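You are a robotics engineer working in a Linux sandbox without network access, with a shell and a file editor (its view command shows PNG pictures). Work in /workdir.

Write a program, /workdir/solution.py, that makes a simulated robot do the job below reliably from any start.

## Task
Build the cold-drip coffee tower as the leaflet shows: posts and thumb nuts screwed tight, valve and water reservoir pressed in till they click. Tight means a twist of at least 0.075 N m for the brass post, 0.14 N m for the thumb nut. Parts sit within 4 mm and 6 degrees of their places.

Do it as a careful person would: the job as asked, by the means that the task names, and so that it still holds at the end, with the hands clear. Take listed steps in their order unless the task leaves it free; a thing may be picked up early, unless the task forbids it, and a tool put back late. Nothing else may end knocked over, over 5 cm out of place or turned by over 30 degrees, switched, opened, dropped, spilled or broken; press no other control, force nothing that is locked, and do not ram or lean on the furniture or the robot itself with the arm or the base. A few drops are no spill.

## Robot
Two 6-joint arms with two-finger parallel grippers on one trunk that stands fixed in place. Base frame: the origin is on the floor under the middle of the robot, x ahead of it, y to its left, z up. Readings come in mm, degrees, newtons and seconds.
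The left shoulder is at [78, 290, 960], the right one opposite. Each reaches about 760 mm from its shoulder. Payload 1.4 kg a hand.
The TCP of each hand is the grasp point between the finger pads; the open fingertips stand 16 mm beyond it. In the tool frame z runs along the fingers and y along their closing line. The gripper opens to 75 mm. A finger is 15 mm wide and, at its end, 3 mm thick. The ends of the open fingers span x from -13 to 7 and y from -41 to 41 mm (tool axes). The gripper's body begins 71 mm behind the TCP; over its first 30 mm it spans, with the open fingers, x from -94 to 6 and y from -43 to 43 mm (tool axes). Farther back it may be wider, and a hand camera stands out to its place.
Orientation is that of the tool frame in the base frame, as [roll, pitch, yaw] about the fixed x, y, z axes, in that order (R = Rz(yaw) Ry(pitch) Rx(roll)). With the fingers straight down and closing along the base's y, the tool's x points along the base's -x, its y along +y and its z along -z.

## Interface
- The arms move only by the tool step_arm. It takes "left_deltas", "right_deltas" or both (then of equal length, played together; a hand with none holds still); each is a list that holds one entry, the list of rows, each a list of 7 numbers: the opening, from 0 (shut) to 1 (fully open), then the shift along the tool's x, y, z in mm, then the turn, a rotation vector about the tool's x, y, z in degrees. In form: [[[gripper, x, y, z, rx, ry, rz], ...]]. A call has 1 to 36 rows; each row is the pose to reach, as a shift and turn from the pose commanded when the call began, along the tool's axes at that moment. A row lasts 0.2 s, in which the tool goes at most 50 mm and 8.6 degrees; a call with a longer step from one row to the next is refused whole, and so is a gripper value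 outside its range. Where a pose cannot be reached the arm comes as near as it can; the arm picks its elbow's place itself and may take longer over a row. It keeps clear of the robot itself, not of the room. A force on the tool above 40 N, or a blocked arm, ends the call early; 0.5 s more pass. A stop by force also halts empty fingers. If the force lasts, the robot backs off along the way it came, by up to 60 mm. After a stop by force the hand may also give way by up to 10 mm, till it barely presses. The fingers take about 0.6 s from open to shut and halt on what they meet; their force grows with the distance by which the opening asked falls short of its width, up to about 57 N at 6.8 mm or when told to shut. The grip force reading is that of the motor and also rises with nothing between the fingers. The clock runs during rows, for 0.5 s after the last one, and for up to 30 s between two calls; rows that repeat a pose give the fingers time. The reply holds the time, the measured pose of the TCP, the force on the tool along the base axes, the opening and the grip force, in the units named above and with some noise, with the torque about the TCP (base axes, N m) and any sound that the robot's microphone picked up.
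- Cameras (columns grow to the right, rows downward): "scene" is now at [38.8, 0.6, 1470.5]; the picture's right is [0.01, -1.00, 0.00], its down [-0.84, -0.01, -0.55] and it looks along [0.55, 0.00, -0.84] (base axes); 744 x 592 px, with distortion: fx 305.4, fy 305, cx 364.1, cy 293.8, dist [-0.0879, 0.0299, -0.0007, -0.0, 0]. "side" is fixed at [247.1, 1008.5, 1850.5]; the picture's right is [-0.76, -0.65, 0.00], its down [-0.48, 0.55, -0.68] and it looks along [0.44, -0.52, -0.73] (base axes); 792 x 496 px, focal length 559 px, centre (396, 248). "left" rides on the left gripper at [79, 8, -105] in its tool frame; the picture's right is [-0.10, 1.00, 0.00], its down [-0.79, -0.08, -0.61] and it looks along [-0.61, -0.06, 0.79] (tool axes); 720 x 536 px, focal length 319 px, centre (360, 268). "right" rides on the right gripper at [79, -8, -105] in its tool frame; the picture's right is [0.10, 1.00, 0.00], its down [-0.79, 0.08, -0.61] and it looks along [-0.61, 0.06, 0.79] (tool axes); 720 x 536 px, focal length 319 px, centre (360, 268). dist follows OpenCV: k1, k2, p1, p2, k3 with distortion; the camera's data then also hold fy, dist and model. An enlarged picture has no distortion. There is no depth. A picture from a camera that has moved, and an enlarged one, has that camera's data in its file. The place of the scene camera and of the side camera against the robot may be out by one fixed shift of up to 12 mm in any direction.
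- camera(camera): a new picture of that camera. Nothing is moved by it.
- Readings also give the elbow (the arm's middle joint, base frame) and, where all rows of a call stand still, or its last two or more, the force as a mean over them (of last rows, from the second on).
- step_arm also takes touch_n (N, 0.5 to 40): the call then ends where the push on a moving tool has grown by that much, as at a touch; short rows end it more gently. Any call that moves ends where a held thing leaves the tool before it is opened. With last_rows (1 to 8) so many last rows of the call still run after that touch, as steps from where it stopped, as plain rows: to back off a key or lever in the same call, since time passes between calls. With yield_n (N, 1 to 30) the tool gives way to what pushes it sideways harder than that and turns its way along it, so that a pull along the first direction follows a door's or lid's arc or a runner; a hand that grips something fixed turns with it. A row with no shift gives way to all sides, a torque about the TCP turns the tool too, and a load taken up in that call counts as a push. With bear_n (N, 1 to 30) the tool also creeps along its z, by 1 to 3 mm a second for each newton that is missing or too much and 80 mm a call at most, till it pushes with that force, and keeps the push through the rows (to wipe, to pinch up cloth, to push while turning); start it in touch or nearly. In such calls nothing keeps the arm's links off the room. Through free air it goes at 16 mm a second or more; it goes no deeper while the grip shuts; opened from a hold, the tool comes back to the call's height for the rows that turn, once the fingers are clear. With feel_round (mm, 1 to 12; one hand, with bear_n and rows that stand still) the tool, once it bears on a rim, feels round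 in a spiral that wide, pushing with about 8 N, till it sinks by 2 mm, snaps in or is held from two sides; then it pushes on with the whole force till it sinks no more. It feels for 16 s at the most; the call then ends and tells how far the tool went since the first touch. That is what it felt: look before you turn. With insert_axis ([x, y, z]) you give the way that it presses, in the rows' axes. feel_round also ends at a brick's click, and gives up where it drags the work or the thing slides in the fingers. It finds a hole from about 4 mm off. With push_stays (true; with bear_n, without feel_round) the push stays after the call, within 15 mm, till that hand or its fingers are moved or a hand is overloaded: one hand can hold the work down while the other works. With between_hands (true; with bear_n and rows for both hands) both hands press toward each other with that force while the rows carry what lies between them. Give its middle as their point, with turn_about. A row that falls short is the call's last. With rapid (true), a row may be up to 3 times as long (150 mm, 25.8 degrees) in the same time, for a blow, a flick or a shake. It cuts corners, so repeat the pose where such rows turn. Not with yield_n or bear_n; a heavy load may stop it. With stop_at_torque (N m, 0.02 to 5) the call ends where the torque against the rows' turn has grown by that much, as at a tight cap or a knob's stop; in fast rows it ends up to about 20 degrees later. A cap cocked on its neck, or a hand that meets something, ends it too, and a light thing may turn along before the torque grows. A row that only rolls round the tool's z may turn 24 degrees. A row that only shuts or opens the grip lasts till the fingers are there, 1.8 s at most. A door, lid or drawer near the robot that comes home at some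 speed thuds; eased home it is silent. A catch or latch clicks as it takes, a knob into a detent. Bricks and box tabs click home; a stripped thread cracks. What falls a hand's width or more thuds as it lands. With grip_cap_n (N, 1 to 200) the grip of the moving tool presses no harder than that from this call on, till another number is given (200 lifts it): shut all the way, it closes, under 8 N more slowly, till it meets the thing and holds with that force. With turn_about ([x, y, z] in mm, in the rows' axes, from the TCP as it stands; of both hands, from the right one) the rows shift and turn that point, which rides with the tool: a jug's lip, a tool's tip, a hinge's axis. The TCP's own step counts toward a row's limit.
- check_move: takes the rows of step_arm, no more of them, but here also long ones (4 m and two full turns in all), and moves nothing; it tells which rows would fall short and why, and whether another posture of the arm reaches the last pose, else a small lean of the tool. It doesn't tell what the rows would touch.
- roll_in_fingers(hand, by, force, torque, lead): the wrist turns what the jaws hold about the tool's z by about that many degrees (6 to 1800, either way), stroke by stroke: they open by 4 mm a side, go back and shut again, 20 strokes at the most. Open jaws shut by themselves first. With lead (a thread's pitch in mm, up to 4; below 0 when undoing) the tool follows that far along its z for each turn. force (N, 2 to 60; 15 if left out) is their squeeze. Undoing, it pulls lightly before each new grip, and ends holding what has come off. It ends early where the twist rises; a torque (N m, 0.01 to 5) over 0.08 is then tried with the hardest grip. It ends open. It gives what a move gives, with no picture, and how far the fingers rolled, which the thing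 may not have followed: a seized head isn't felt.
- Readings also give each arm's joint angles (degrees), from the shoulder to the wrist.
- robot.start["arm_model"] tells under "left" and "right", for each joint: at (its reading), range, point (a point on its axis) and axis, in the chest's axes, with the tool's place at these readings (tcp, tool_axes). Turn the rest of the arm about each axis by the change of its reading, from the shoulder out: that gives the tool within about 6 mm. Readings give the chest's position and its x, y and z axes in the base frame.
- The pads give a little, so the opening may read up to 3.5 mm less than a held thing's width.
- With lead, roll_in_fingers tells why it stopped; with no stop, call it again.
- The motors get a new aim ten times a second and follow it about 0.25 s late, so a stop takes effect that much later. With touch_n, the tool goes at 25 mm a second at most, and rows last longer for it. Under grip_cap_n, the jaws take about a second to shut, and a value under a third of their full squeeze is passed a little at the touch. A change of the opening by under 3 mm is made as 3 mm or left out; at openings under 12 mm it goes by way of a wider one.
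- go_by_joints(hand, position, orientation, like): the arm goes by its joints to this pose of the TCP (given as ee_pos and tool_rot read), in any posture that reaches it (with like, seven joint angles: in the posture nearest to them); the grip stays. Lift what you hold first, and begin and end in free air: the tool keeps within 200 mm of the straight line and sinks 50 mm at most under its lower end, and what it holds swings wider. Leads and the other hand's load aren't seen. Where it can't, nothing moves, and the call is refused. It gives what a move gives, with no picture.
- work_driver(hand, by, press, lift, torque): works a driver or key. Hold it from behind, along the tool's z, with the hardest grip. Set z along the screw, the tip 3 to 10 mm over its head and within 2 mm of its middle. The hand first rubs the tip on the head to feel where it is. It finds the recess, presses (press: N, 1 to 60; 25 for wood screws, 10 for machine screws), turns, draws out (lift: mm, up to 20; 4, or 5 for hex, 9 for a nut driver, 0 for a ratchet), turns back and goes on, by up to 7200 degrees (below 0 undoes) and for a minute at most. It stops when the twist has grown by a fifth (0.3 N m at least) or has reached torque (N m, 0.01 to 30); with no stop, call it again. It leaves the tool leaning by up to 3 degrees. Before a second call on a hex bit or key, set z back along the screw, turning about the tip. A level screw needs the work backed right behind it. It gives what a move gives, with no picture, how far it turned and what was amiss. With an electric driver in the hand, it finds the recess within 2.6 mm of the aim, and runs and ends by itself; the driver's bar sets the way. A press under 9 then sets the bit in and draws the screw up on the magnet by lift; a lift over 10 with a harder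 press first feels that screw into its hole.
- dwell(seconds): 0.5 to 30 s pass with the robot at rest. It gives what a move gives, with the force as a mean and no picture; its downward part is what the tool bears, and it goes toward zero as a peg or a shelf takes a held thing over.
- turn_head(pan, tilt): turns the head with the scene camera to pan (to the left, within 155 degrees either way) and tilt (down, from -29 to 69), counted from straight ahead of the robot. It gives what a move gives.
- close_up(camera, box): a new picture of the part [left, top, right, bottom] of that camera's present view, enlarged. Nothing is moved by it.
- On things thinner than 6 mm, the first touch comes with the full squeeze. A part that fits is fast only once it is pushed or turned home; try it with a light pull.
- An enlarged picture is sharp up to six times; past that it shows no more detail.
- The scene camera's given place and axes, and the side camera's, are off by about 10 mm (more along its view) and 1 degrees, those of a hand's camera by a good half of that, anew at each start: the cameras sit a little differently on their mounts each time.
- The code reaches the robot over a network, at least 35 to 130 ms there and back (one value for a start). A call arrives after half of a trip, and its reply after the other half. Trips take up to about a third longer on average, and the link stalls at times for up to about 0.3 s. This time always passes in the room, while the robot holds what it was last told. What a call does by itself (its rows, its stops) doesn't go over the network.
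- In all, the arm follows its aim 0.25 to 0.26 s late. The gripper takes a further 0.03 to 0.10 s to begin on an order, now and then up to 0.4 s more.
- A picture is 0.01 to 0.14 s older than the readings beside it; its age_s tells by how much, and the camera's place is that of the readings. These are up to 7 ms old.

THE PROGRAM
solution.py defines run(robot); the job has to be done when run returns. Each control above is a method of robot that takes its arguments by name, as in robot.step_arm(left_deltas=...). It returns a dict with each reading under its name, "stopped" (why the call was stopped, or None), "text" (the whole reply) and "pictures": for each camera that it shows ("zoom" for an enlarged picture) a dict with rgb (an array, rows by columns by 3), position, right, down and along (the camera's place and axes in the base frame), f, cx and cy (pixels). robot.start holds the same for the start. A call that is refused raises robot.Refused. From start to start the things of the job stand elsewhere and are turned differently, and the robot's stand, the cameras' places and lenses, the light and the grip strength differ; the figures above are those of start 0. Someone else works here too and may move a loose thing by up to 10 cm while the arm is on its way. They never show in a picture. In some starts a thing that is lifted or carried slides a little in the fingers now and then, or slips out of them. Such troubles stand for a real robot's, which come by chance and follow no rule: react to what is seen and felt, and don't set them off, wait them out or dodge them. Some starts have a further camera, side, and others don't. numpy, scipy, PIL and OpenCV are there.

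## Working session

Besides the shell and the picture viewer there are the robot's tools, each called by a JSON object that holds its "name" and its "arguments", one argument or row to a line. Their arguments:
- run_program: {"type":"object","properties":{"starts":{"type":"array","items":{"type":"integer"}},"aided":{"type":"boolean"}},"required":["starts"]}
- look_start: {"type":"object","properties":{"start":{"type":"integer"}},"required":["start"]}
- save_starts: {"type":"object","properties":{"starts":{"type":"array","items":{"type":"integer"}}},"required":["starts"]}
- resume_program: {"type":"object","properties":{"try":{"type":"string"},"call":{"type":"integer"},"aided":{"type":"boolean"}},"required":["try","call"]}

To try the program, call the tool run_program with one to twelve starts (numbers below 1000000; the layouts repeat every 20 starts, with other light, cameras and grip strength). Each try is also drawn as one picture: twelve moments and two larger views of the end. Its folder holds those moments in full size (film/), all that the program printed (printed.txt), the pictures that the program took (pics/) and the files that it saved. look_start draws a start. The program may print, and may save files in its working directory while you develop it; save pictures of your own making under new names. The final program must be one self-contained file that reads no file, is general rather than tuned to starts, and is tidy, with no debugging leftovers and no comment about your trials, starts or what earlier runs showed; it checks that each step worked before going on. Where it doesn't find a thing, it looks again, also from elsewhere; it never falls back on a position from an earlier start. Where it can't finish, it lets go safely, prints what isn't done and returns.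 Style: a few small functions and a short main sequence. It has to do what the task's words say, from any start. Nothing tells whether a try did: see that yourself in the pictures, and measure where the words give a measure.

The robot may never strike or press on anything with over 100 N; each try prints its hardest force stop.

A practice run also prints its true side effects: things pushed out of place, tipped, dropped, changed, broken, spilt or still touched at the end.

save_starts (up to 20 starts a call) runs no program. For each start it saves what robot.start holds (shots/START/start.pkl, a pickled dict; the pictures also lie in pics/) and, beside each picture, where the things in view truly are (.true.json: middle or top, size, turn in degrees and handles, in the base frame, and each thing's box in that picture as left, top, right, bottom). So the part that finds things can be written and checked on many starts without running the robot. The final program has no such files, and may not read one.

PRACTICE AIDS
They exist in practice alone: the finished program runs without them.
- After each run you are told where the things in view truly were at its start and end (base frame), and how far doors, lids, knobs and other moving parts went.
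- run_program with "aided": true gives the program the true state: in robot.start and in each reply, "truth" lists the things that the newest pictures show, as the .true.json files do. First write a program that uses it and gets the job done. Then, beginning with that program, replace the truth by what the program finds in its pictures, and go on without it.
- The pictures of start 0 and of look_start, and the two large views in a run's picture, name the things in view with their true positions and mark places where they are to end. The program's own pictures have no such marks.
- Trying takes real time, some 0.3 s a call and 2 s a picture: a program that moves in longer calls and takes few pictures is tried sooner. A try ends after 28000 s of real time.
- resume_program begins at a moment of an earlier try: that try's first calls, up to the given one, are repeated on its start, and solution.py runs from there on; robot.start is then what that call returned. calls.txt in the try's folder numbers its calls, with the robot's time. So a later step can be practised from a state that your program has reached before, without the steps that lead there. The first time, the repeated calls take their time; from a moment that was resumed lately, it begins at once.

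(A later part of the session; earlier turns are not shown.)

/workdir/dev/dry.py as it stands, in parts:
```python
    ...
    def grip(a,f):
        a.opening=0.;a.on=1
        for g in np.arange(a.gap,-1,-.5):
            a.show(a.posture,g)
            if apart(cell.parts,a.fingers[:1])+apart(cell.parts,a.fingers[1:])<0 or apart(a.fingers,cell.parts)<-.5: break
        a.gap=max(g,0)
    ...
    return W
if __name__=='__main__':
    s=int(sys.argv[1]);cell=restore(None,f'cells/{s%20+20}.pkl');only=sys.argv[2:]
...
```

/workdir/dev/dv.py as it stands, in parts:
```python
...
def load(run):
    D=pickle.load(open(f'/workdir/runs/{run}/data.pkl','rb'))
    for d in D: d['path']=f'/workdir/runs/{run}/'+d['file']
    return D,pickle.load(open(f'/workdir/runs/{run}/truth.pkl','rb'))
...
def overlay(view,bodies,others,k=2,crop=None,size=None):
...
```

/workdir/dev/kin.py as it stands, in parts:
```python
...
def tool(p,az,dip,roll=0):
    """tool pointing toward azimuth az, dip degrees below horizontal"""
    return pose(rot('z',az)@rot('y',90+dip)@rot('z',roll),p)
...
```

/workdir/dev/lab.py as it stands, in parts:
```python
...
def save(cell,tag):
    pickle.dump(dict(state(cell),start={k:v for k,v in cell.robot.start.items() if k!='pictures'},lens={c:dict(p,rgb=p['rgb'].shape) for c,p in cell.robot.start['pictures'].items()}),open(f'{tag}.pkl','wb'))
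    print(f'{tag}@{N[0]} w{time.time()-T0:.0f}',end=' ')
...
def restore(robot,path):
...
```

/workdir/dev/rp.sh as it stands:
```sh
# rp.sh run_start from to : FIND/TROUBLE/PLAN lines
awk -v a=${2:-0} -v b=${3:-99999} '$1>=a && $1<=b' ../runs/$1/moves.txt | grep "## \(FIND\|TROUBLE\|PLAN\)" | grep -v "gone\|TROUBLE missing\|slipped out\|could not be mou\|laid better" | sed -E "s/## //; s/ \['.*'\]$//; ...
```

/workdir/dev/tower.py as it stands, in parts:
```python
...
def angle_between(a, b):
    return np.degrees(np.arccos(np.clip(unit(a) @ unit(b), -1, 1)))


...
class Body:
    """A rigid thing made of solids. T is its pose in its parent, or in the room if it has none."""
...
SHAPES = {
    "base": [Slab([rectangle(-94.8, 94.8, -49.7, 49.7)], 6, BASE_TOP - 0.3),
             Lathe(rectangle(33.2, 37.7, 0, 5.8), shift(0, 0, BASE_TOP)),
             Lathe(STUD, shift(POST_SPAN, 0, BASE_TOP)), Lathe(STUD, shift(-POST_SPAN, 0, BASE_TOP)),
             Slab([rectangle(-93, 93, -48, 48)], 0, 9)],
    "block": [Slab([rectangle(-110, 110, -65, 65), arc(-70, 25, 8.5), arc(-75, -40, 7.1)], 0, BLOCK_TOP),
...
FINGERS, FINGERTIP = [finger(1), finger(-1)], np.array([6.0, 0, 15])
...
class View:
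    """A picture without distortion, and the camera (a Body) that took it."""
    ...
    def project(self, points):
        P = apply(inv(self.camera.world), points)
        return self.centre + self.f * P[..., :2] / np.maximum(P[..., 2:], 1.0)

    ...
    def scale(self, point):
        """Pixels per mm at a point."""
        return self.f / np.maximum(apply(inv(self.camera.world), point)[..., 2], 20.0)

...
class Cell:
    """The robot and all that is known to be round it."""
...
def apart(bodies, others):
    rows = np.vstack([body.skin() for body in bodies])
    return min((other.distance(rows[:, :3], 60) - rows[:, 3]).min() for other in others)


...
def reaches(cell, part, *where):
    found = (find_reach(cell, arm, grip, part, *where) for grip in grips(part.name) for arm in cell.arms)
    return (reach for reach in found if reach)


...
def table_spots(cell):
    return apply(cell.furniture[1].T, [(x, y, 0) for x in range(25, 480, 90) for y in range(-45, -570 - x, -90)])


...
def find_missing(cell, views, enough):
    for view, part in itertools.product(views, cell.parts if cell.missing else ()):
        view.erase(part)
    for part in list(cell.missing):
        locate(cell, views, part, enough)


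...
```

```bash
cd /workdir/dev; export OMP_NUM_THREADS=1 OPENBLAS_NUM_THREADS=1; cat > case.py <<'E'
from lab import *
import lab,glob
lab.note=lambda *a:None;Cell.refit=lab._refit;tower.locate=lab._locate
def case(tag):
    s,n=tag.split(':');d=sorted(glob.glob(f'/workdir/runs/*_start{s}/views{n}.pkl'))[-1]
    cell=restore(None,d.replace('views','case'));D=pickle.load(open(d,'rb'));V=[]
    for png,f,c,T,bl in D['views']:
        v=View(dict(rgb=cv2.imdecode(png,1),f=f,cx=c[0]+.5,cy=c[1]+.5),Body('still',T=T));v.blinds=[Body('finger',s,T) for s,T in zip(FINGERS,bl)];V.append(v)
    cell.missing=[Body(n,SHAPES[n],T) for n,T in D['miss']]
    return cell,V,D['truth']
def crop(v,cell,p,bodies,r=70,size=300):
    im=overlay(v,bodies,cell.parts+cell.furniture[2:],1);u=v.project(p);h=int(r*v.scale(p))
    return cv2.resize(cv2.getRectSubPix(im,(2*h,2*h),tuple(map(float,u))),(size,size))
if __name__=='__main__':
    ims=[]
    for tag in sys.argv[1:]:
        cell,V,tr=case(tag);v=V[0];P=v.project(table_spots(cell));a,b=np.maximum(P.min(0)-60,0).astype(int),(P.max(0)+60).astype(int)
        im=cv2.resize(v.rgb[a[1]:b[1],a[0]:b[0],::-1],(640,420),interpolation=cv2.INTER_AREA);cv2.putText(im,tag,(5,20),0,.7,(0,0,255),2);ims.append(im)
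    while len(ims)%3: ims.append(0*im)
    cv2.imwrite('/tmp/a.jpg',np.vstack([np.hstack(ims[k:k+3]) for k in range(0,len(ims),3)]))
E
python case.py 20:77 22:78 27:179 34:517 34:643 38:540
```

```text
(no output)
```

View /tmp/a.jpg

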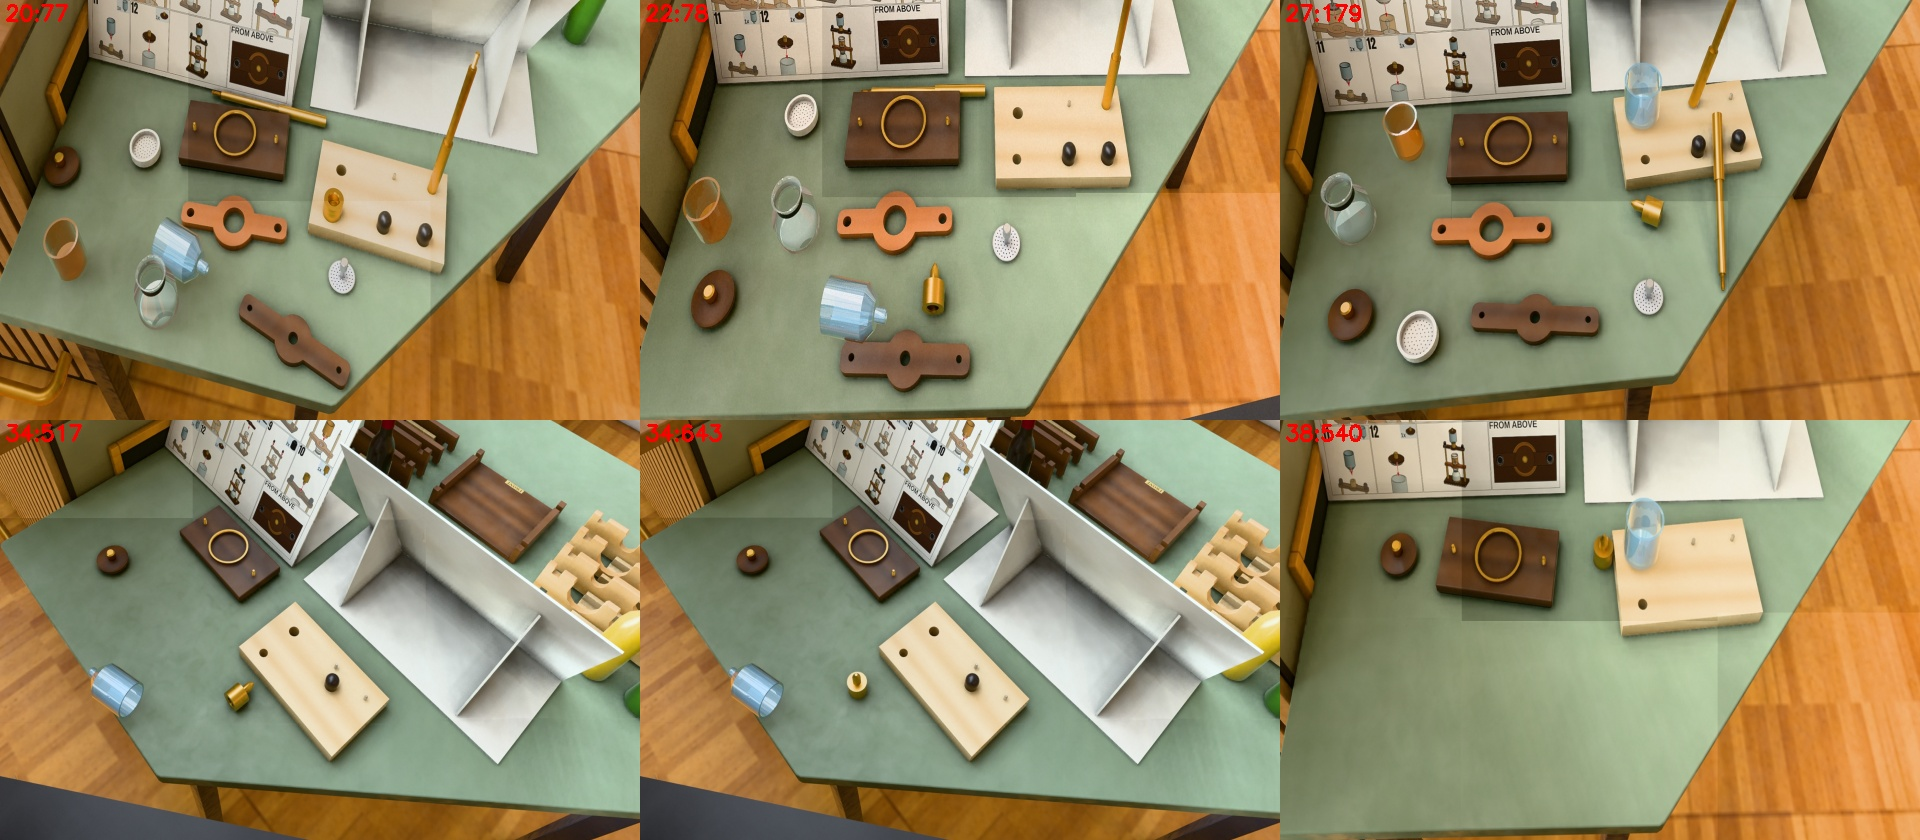

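```bash
cd /workdir/dev; for s in 20 22 29 30 34 38; do echo "== $s: $(grep '## \(FIND\|TROUBLE\)' ../runs/036_start$s/moves.txt | grep -v 'gone\|TROUBLE missing\|slipped out\|could not be mou\|dropped\|post\|valve is not\|nut had' | sed -E "s/## //; s/ \['.*'\]$//; s/TROUBLE/!/; s/FIND //; s/true.*\], ([0-9.]+)\)\]/t\1/; s/[][(),']//g; s/  +/ /g; s/\. / /g; s/ the / /g" | cut -c1-60 | paste -sd'|')"; done
```

```text
== 20: 190 flask 1 0.77 2s 350 188 778 0 t0|235 wide shelf 1 0.93 16s 489 40 746 0 t0|241 ! wide shelf is not where it was expected|250 wide shelf 1 0.93 18s 486 9 746 0 t0|309 chamber 1 0.89 16s 490 234 771 57 t57|328 ! chamber had to be laid better first|466 nut 1 0.48 7s False t0|478 nut 3 0.91 41s 526 -161 775 3 t0|521 nut 1 0.38 7s False t0|533 nut 3 0.87 47s 563 -258 775 88 t0|602 valve 1 0.85 13s 456 -27 756 90 t0|645 reservoir 1 0.78 15s 465 -33 771 53 t90
== 22: 190 flask 1 0.58 29s False t90|202 flask 3 0.64 104s 571 240 772 90 t90|263 wide shelf 1 0.94 17s 465 62 746 0 t0|321 chamber 1 0.61 25s False t90|333 chamber 3 0.66 0s 492 268 766 90 t90|461 nut 1 0.57 1s False t90|473 nut 3 0.87 43s 577 -211 775 87 t90|534 nut 1 0.58 1s False t90|546 nut 3 0.60 70s 678 145 773 67 t90|552 ! nut is not where it was expected|571 ! left hand did not get its grip|589 ! left hand did not get its grip|606 ! left hand did not get its grip|625 ! left hand did not get its grip|643 ! left hand did not get its grip|674 valve 1 0.73 2s 312 18 764 0 t180
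== 29: 183 chamber 1 0.69 16s 504 145 766 90 t90|243 filter 1 0.74 2s 497 -245 759 0 t0|285 spreader 1 0.78 1s 676 87 750 0 t0|304 ! spreader had to be laid better first|357 narrow shelf 1 0.94 16s 426 -61 746 0 t0|417 nut 1 0.45 11s False t90|429 nut 3 0.61 66s 733 12 773 48 t90|437 ! left hand did not get its grip|455 ! left hand did not get its grip|468 ! nut has been moved|477 nut 1 0.59 1s False t90|489 nut 3 0.60 75s 752 232 751 90 t90|531 nut 1 0.43 10s False t90|543 nut 3 0.56 73s 736 12 771 44 t90|604 valve 1 0.72 0s 546 -265 766 0 t0|642 reservoir 1 0.69 16s 399 -157 769 90 t90|684 cover 1 0.88 1s 552 99 755 0 t0
== 30: 120 ! flask had to be laid better first|193 reservoir 1 0.65 18s 438 -223 769 90 t90|214 chamber 1 0.77 2s 589 152 773 0 t0|254 filter 1 0.75 2s 437 -277 759 0 t0|295 spreader 1 0.85 2s 590 -19 750 0 t0|337 narrow shelf 1 0.92 16s 410 -101 746 0 t0|398 nut 1 0.77 0s 518 -414 775 0 t0|436 nut 1 0.40 8s False t90|448 nut 3 0.74 33s 569 -458 774 81 t90|491 valve 1 0.88 14s 465 -305 754 58 t58|532 reservoir 1 0.73 14s 480 -196 771 53 t53|574 cover 1 0.83 2s 419 116 755 0 t0
== 34: 202 chamber 1 0.74 2s 648 445 773 0 t0|249 filter 1 0.73 1s 368 170 759 0 t0|280 ! spreader had to be laid better first|292 spreader 1 0.84 1s 748 331 749 0 t0|300 ! spreader had to be laid better first|311 spreader 1 0.86 1s 707 336 750 0 t0|335 spreader 1 0.86 1s 702 316 750 0 t0|385 narrow shelf 1 0.86 17s 420 176 746 0 t0|454 nut 1 0.45 8s False t0|466 nut 3 0.93 48s 423 -14 775 1 t0|517 nut 1 0.45 20s False t0|517 valve 1 0.84 20s 358 82 756 90 t90|529 nut 3 0.65 47s 751 158 783 143 t0|535 ! nut is not where it was expected|547 nut 1 0.45 9s False t0|559 nut 3 0.58 70s 800 249 765 48 t0|565 ! nut is not where it was expected|643 valve 1 0.70 2s 353 120 764 1 t90|763 reservoir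 1 0.87 19s 382 267 771 53 t90|811 cover 1 0.84 1s 577 365 755 0 t0
== 38: 181 chamber 1 0.52 26s False t90|193 chamber 3 0.56 176s 300 244 767 89 t90|257 filter 1 0.73 1s 418 -72 759 0 t0|300 spreader 1 0.88 1s 483 275 750 0 t0|343 narrow shelf 1 0.92 13s 333 45 746 0 t0|403 nut 1 0.49 7s False t90|415 nut 3 0.71 29s 468 -224 774 72 t90|458 nut 1 0.47 10s False t90|470 nut 3 0.74 37s 579 -271 751 90 t90|540 valve 1 0.71 2s 520 -78 764 1 t90|652 reservoir 1 0.41 22s False t0|664 reservoir 3 0.72 94s 526 -121 807 1 t0|706 cover 1 0.78 1s 568 217 755 0 t0
```

```bash
cd /workdir/dev; export OMP_NUM_THREADS=1 OPENBLAS_NUM_THREADS=1; cat > t67.py <<'E'
from dry import *
from case import case
for tag in sys.argv[1:]:
    cell,V,_=case(tag);part=cell.missing[0];f=f'/tmp/T{tag}.npy'
    if not os.path.exists(f): find_missing(cell,V,.5);np.save(f,part.T)
    else: part.T=np.load(f);cell.parts.append(part)
    G=lambda r:f"{r.arm.name[0]}{r.grip.tool[2,3]:.0f}/{angle_between(r.grip.tool[:3,2],UP)-90:.0f}/c{abs(angle_between(r.tool[:3,1],UP)-90):.0f}"
    print(tag,part.middle,apart([part],[cell.base]),apart([part],cell.furniture[3:]))
    for sp,room in ((14,-3.5),(7,.5),(7,-2),(6,-4)): print(sp,room,*map(G,reaches(cell,part,part.world,35,sp,room)))
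E
python t67.py 20:77 > /tmp/o1 & python t67.py 22:78; wait; cat /tmp/o1
```

```text
22:78 [628.73   7.35 747.89] -1.926840903293737 24.72984437826592
14 -3.5
7 0.5
7 -2
6 -4
20:77 [685.38 -18.86 747.87] 6.32 3.8181744119224277
14 -3.5
7 0.5
7 -2
6 -4 r34/-30/c30 r37/-15/c30 r31/-45/c20
```

```bash
cd /workdir/dev; wc -l src/*.py
```

```text
   181 src/10_geometry.py
   220 src/20_solids.py
    79 src/25_parts.py
   207 src/30_vision.py
   231 src/40_arm.py
   190 src/45_cell.py
   169 src/50_grips.py
   238 src/60_survey.py
   364 src/70_handling.py
   183 src/80_fastening.py
    78 src/90_main.py
  2140 total
```

```bash
cd /workdir/dev; cat src/60_survey.py
```

```text
# ---------------------------------------------------------------- finding things

SEEN, SURE = 0.52, 0.64  # the share of its edges that a part shows when it is there, and that ends the search


def leeway(body, tumbled=False):
    """How far (mm and degrees) a body may be from a guessed pose; unless it has tumbled, it keeps to the table."""
    stands = body.T[2, 2] > 0.99 and body.name not in CLICKS
    return [8, 8, 8, 10, 10, 10] if tumbled else [8, 8, 0.05, 0.02, 0.02, 6] if stands else [8, 8, 0.3, 1, 1, 10]


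def level_head(view, bodies, reach, rises=(0,)):
    """Corrects the scene camera's height and tilt, so that bodies of known size and height fit its view."""
    movers, trials = [view.camera] + bodies, []
    starts, pixels = [body.T for body in movers], [view.project(body.middle) for body in bodies]
    for rise in rises:
        view.camera.T = shift(0, 0, rise) @ starts[0]
        for body, body.T, pixel in zip(bodies, starts[1:], pixels):
            body.T = shift(view.point_at(pixel, body.middle[2]) - body.middle) @ body.T
        unknowns = [Unknown(body, [60, 60, *leeway(body)[2:]], body.middle) for body in bodies]
        matches = fit(itertools.product([view], bodies), unknowns + [Unknown(view.camera, [0, 0, 15, 0.5, 0.5, 0])], bodies, reach)
        trials.append((agreement(matches), [body.T for body in movers]))
    score, poses = max(trials, key=first)
    for body, T in zip(movers, poses):
        body.T = T
    return score


def find_table(view):
    """The table's rim, from where its green top ends in a picture as seen from above."""
    step, best = 4, (-np.inf, None)
    x, y = np.mgrid[-340:1300:step, -1100:1100:step]
    redness = np.clip(lookup(view.lab, *view.project(np.dstack([x, y, TABLE + 0 * x])).transpose(2, 0, 1))[..., 1], -8, 8)
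    rim = TABLE_EDGES[0].edges(None, 2 * step)
    for yaw in np.arange(-60, 60, 1.5):
        T, template = pose(rot("z", yaw)) @ shift(0, 350, 0), np.zeros((240, 320), np.float32)
        for outside in range(-14, 15, step):
            cells = apply(T, rim[:, :3] + outside * np.cross(rim[:, 3:], UP))[:, :2] / step + (120.5, 160.5)
            np.add.at(template, tuple(cells.astype(int).clip(0, (239, 319)).T), np.sign(outside))
        _, score, _, (column, row) = cv2.minMaxLoc(cv2.matchTemplate(redness, template, cv2.TM_CCORR))
        best = max(best, (score, shift(x[row + 120, 0], y[0, column + 160], TABLE) @ T), key=first)
    return Body("table", TABLE_EDGES, best[1])


def refine(views, body, poses, others, reach, tumbled=False):
    """Fits a body from each of the poses; yields each Match while the body is in the pose that it led to."""
    for body.T in poses:
        yield fit(itertools.product(views, [body]), [Unknown(body, leeway(body, tumbled), body.middle)], others, reach)[body]


def jiggled(part, size, tumbled):
    """Poses near the part's own."""
    moves = DICE.normal(0, size, (10, 6)) * (1, 1, tumbled, tumbled, tumbled, 1)
    return [shift(move[:3]) @ about(part.middle, turn(move[3:])) @ part.T for move in moves]


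def furnish(cell, view, rises):
    """Finds the table, and with it the counter and the two leaflets."""
    table = find_table(view)
    leaflets = [Body("leaflet", FURNITURE["leaflet"], table.T @ place) for place in LEAFLETS]
    if rises:
        level_head(view, [table, leaflets[1]], 24, rises)
    for body in [table] + leaflets:
        poses = [body.T @ shift(x, 0, 0) for x in range(-24, 25, 8)]
        body.T = max(((m.share, body.T) for m in refine([view], body, poses, cell.parts, 10)), key=first)[1]
    cell.furniture[1:] = [Body(name, FURNITURE[name], table.T) for name in ("table", "counter")] + leaflets


def table_spots(cell):
    return apply(cell.furniture[1].T, [(x, y, 0) for x in range(25, 480, 90) for y in range(-45, -570 - x, -90)])


@functools.cache
def restings(name):
    """The poses in which a part can rest on a table: the upright ones, and all others."""
    if name not in PINCHES:
        return [pose(rot("z", yaw)) for yaw in range(-180, 180 if name == "block" else 0, 5)], []
    profile, poses = SHAPES[name][0].loops[0], []
    hull = ConvexHull(np.vstack([profile, profile * (-1, 1)]))
    for ends, (outward, upward, offset) in zip(hull.points[hull.simplices], hull.equations):
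        if outward > -1e-6 and upward > -0.99 and length(ends[0] - ends[1]) > 14:
            T = pose(rot("y", np.degrees(np.arctan2(outward, -upward))), -offset * UP)
            T = shift(-apply(T, SHAPES[name][0].box.mean(0)) * (1, 1, 0)) @ T
            poses += [pose(rot("z", yaw)) @ T for yaw in range(0, 360, 360 if upward > 0.99 else 4 if name == "post" else 15)]
    return [np.eye(4)], poses


def likeness(view, part, spots):
    """How like the part's own, from 0 to 1, the colour is where the view should show it; the spots show the table's."""
    colour = view.colour(0.85 * part.skin()[::3, :3] + 0.15 * part.middle) - view.colour(spots)
    tints = np.outer(np.linspace(0.7, 1.2, 6), TINTS[part.name])
    return 1 / (1 + (max(length((colour - tints) * (0.3, 1.3, 1)).min() - 8, 0) / 15) ** 2)


def guesses(cell, view, part, spots, poses, each):
    """The likeliest places of the part in these poses: so many for each of the spots, within 55 mm of it."""
    found, table = [], table_spots(cell)
    for spot in spots[view.shows(spots, -50)]:
        here = []
        for T in poses:
            part.T = shift(spot) @ T
            outline = Outline(view, part, [])
            if len(outline) > 30:
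                scores, level = outline.votes(55 * view.scale(spot))
                _, score, _, best = cv2.minMaxLoc(scores)
                pixel = view.project(part.middle) + level * (np.array(best) - len(scores) // 2)
                part.T = shift(view.point_at(pixel, part.middle[2]) - part.middle) @ part.T
                here.append((score * likeness(view, part, table), part.T))
        found += heapq.nlargest(each, here, first)
    return [T for _, T in heapq.nlargest(30, found, first)]


def is_possible(cell, part):
    """Whether the part is over the table and not inside something else."""
    others, points = [body for body in cell.movables if part not in body.chain()], part.skin()[:, :3]
    twins = [other for other in others if other.name == part.name and length(part.middle - other.middle) < 12]
    depths = -np.min([other.distance(points, 60) for other in others + cell.furniture], 0)
    return (cell.furniture[1].distance(np.array([[*part.middle[:2], TABLE - 5]]))[0] < 5 and depths.max() < 4
            and np.mean(depths > 2) < 0.1 and not twins)


def rate(cell, views, part, poses, tumbled):
    """Fits the part from each of the poses; yields the score and the pose of each fit that is possible."""
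    for match in refine(views, part, poses, cell.movables + cell.furniture[2:], 4, tumbled):
        if match.points > 40 and match.share > 0.2 and is_possible(cell, part):
            tints = [likeness(view, part, table_spots(cell)) for view in views if view.shows(part.middle)]
            in_sight = match.points / max(sum(len(Outline(view, part, [])) for view in views), 1)
            yield match.share * max(tints, default=0) * min(2 * in_sight, 1), part.T


def settle(cell, views, part, poses, best, tumbled=False):
    """Fits the part from the poses, and from near the most promising ones; returns the best score and pose so far."""
    for found in heapq.nlargest(4, rate(cell, views, part, poses, tumbled), first):
        for size in (6, 3, 2) if max(best[0], found[0]) < SURE else ():
            found = max([found, *rate(cell, views, part, jiggled(part.at(found[1]), size, tumbled), tumbled)], key=first)
        best = max(best, found, key=first)
    part.T = best[1]
    return best


def search(cell, views, part, poses, best):
    """Looks for the part in these poses all over the table, and then more closely round the likeliest place."""
    spots = table_spots(cell)
    for each in (5, 30):
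        if best[0] < SURE:
            best = settle(cell, views, part, [T for view in views for T in guesses(cell, view, part, spots, poses, each)], best)
            spots = np.array([[*part.middle[:2], TABLE]]) if best[0] else spots[:0]
    return best


def triangulated(view, views, part):
    """Of the poses that look like the part's own in one view, that which suits the other views best, and how well."""
    start, middle, trials = part.T, part.middle, []
    ray = unit(view.camera.world[:3, 3] - middle)
    hinge = unit(np.cross(ray, start[:3, 2 if part.name in PINCHES else 0]))
    for rise, tilt in itertools.product(range(-40, 260, 12), range(-15, 16, 5) if part.name in LONG else [0]):
        part.T = shift(rise * ray) @ about(middle, turn(tilt * hinge)) @ start
        outlines = [Outline(other, part, []) for other in views]
        trials.append((sum(o.votes(6 * np.median(o.scale))[0].max() for o in outlines if len(o) > 30) - rise / 1000, part.T))
    return max(trials, key=first)


def search_anyhow(cell, view, views, part, best):
    """Looks for the part at any height and tilt, round the places where one of the views shows something like it."""
    likely = guesses(cell, view, part, table_spots(cell), sum(restings(part.name), []), 1)[:5]
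    spots = np.reshape([part.at(T).middle for T in likely], (-1, 3))
    attitudes = [pose(rot("z", yaw) @ rot("y", tilt)) @ shift(-part.solids[0].box.mean(0))
                 for tilt in range(0, 181, 18) for yaw in range(0, 360, 4 if part.name in LONG else 18)]
    found = [triangulated(view, views, part) for _ in refine([view], part, guesses(cell, view, part, spots, attitudes, 4), [], 4, True)]
    return settle(cell, views, part, [T for _, T in heapq.nlargest(10, found, first)], best, True)


def locate(cell, views, part, enough=SEEN):
    """Looks for a missing part: where it was, on the block, in the tower, and then all over the table."""
    places = [] if part.T is None else [part.T]
    places += [cell.block.T @ shift(peg) for peg in PEGS.get(part.name, []) if cell.block in cell.parts]
    places += [cell.base.T @ shift(x, 0, BASE_TOP + sum(SEATS[name][:2]))
               for name, x in STEPS if name == part.name and cell.base in cell.parts]
    best = settle(cell, views, part, places, (0, part.T))
    for poses in restings(part.name) if best[0] < SEEN else ():
        best = search(cell, views, part, poses, best)
    for view in views if views[1:] else ():
        best = search_anyhow(cell, view, views, part, best) if best[0] < SURE else best
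    if best[0] > enough:
        cell.missing.remove(part)
        cell.parts.append(part)
        for view in views:
            view.erase(part)
    return best[0]


def survey(cell, view):
    """Finds the furniture and the parts in a panorama, and corrects the scene camera by them."""
    furnish(cell, view, range(-30, 31, 10))
    locate(cell, [view], cell.base, 0.3)
    level_head(view, cell.parts or cell.furniture[3:], 4, range(-24, 25, 6))
    for part in list(cell.missing):
        locate(cell, [view], part)
    level_head(view, cell.parts or cell.furniture[3:], 4)
    furnish(cell, view, ())


def overview(cell, arm):
    """A view of the table from a hand's camera, which stays valid after the arm has gone again."""
    aims = apply(cell.furniture[1].T, DICE.normal((220, -330 + 110 * arm.side, 0), (40, 40, 0), (8, 3)))
    tools = (tool_pose(aim, bearing(aim - arm_root(arm.side)), dip) @ shift(-CAMERA_IN_TOOL - distance * unit([-0.4, 0, 1]))
             for aim in aims for distance in (480, 420, 360) for dip in range(75, 30, -10))
    postures = (arm.posture_for(T, 6) for T in tools)
    cell.travel(arm, next((q for q in postures if q is not None and cell.clearance(arm, [q], 75)[0] > 30), None))
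    view = cell.panorama(arm.camera, table_spots(cell))
    cell.refit([view], {}, 3, 10)
    view.camera, *view.blinds = (body.at(body.world) for body in [arm.camera] + arm.fingers)
    cell.park(arm)
    return view


def find_missing(cell, views, enough):
    for view, part in itertools.product(views, cell.parts if cell.missing else ()):
        view.erase(part)
    for part in list(cell.missing):
        locate(cell, views, part, enough)


def review(cell):
    """Checks that the loose parts are still where they were, and looks for those that are not, also from the hands."""
    views = [cell.panorama(cell.head, table_spots(cell))]
    loose = [part for part in cell.parts if part.parent is None]
    matches = cell.refit(views, {part: NUDGED for part in loose}, reach=4)
    for part in loose:
        if matches[part].points > 40 and matches[part].share < 0.42:
            cell.lose(part)
    find_missing(cell, views, SURE)
    for arm in cell.arms:
        with contextlib.suppress(NoWay):
            views += [overview(cell, arm)] if cell.missing and not arm.held else []
    find_missing(cell, views, cell.strictness)
```

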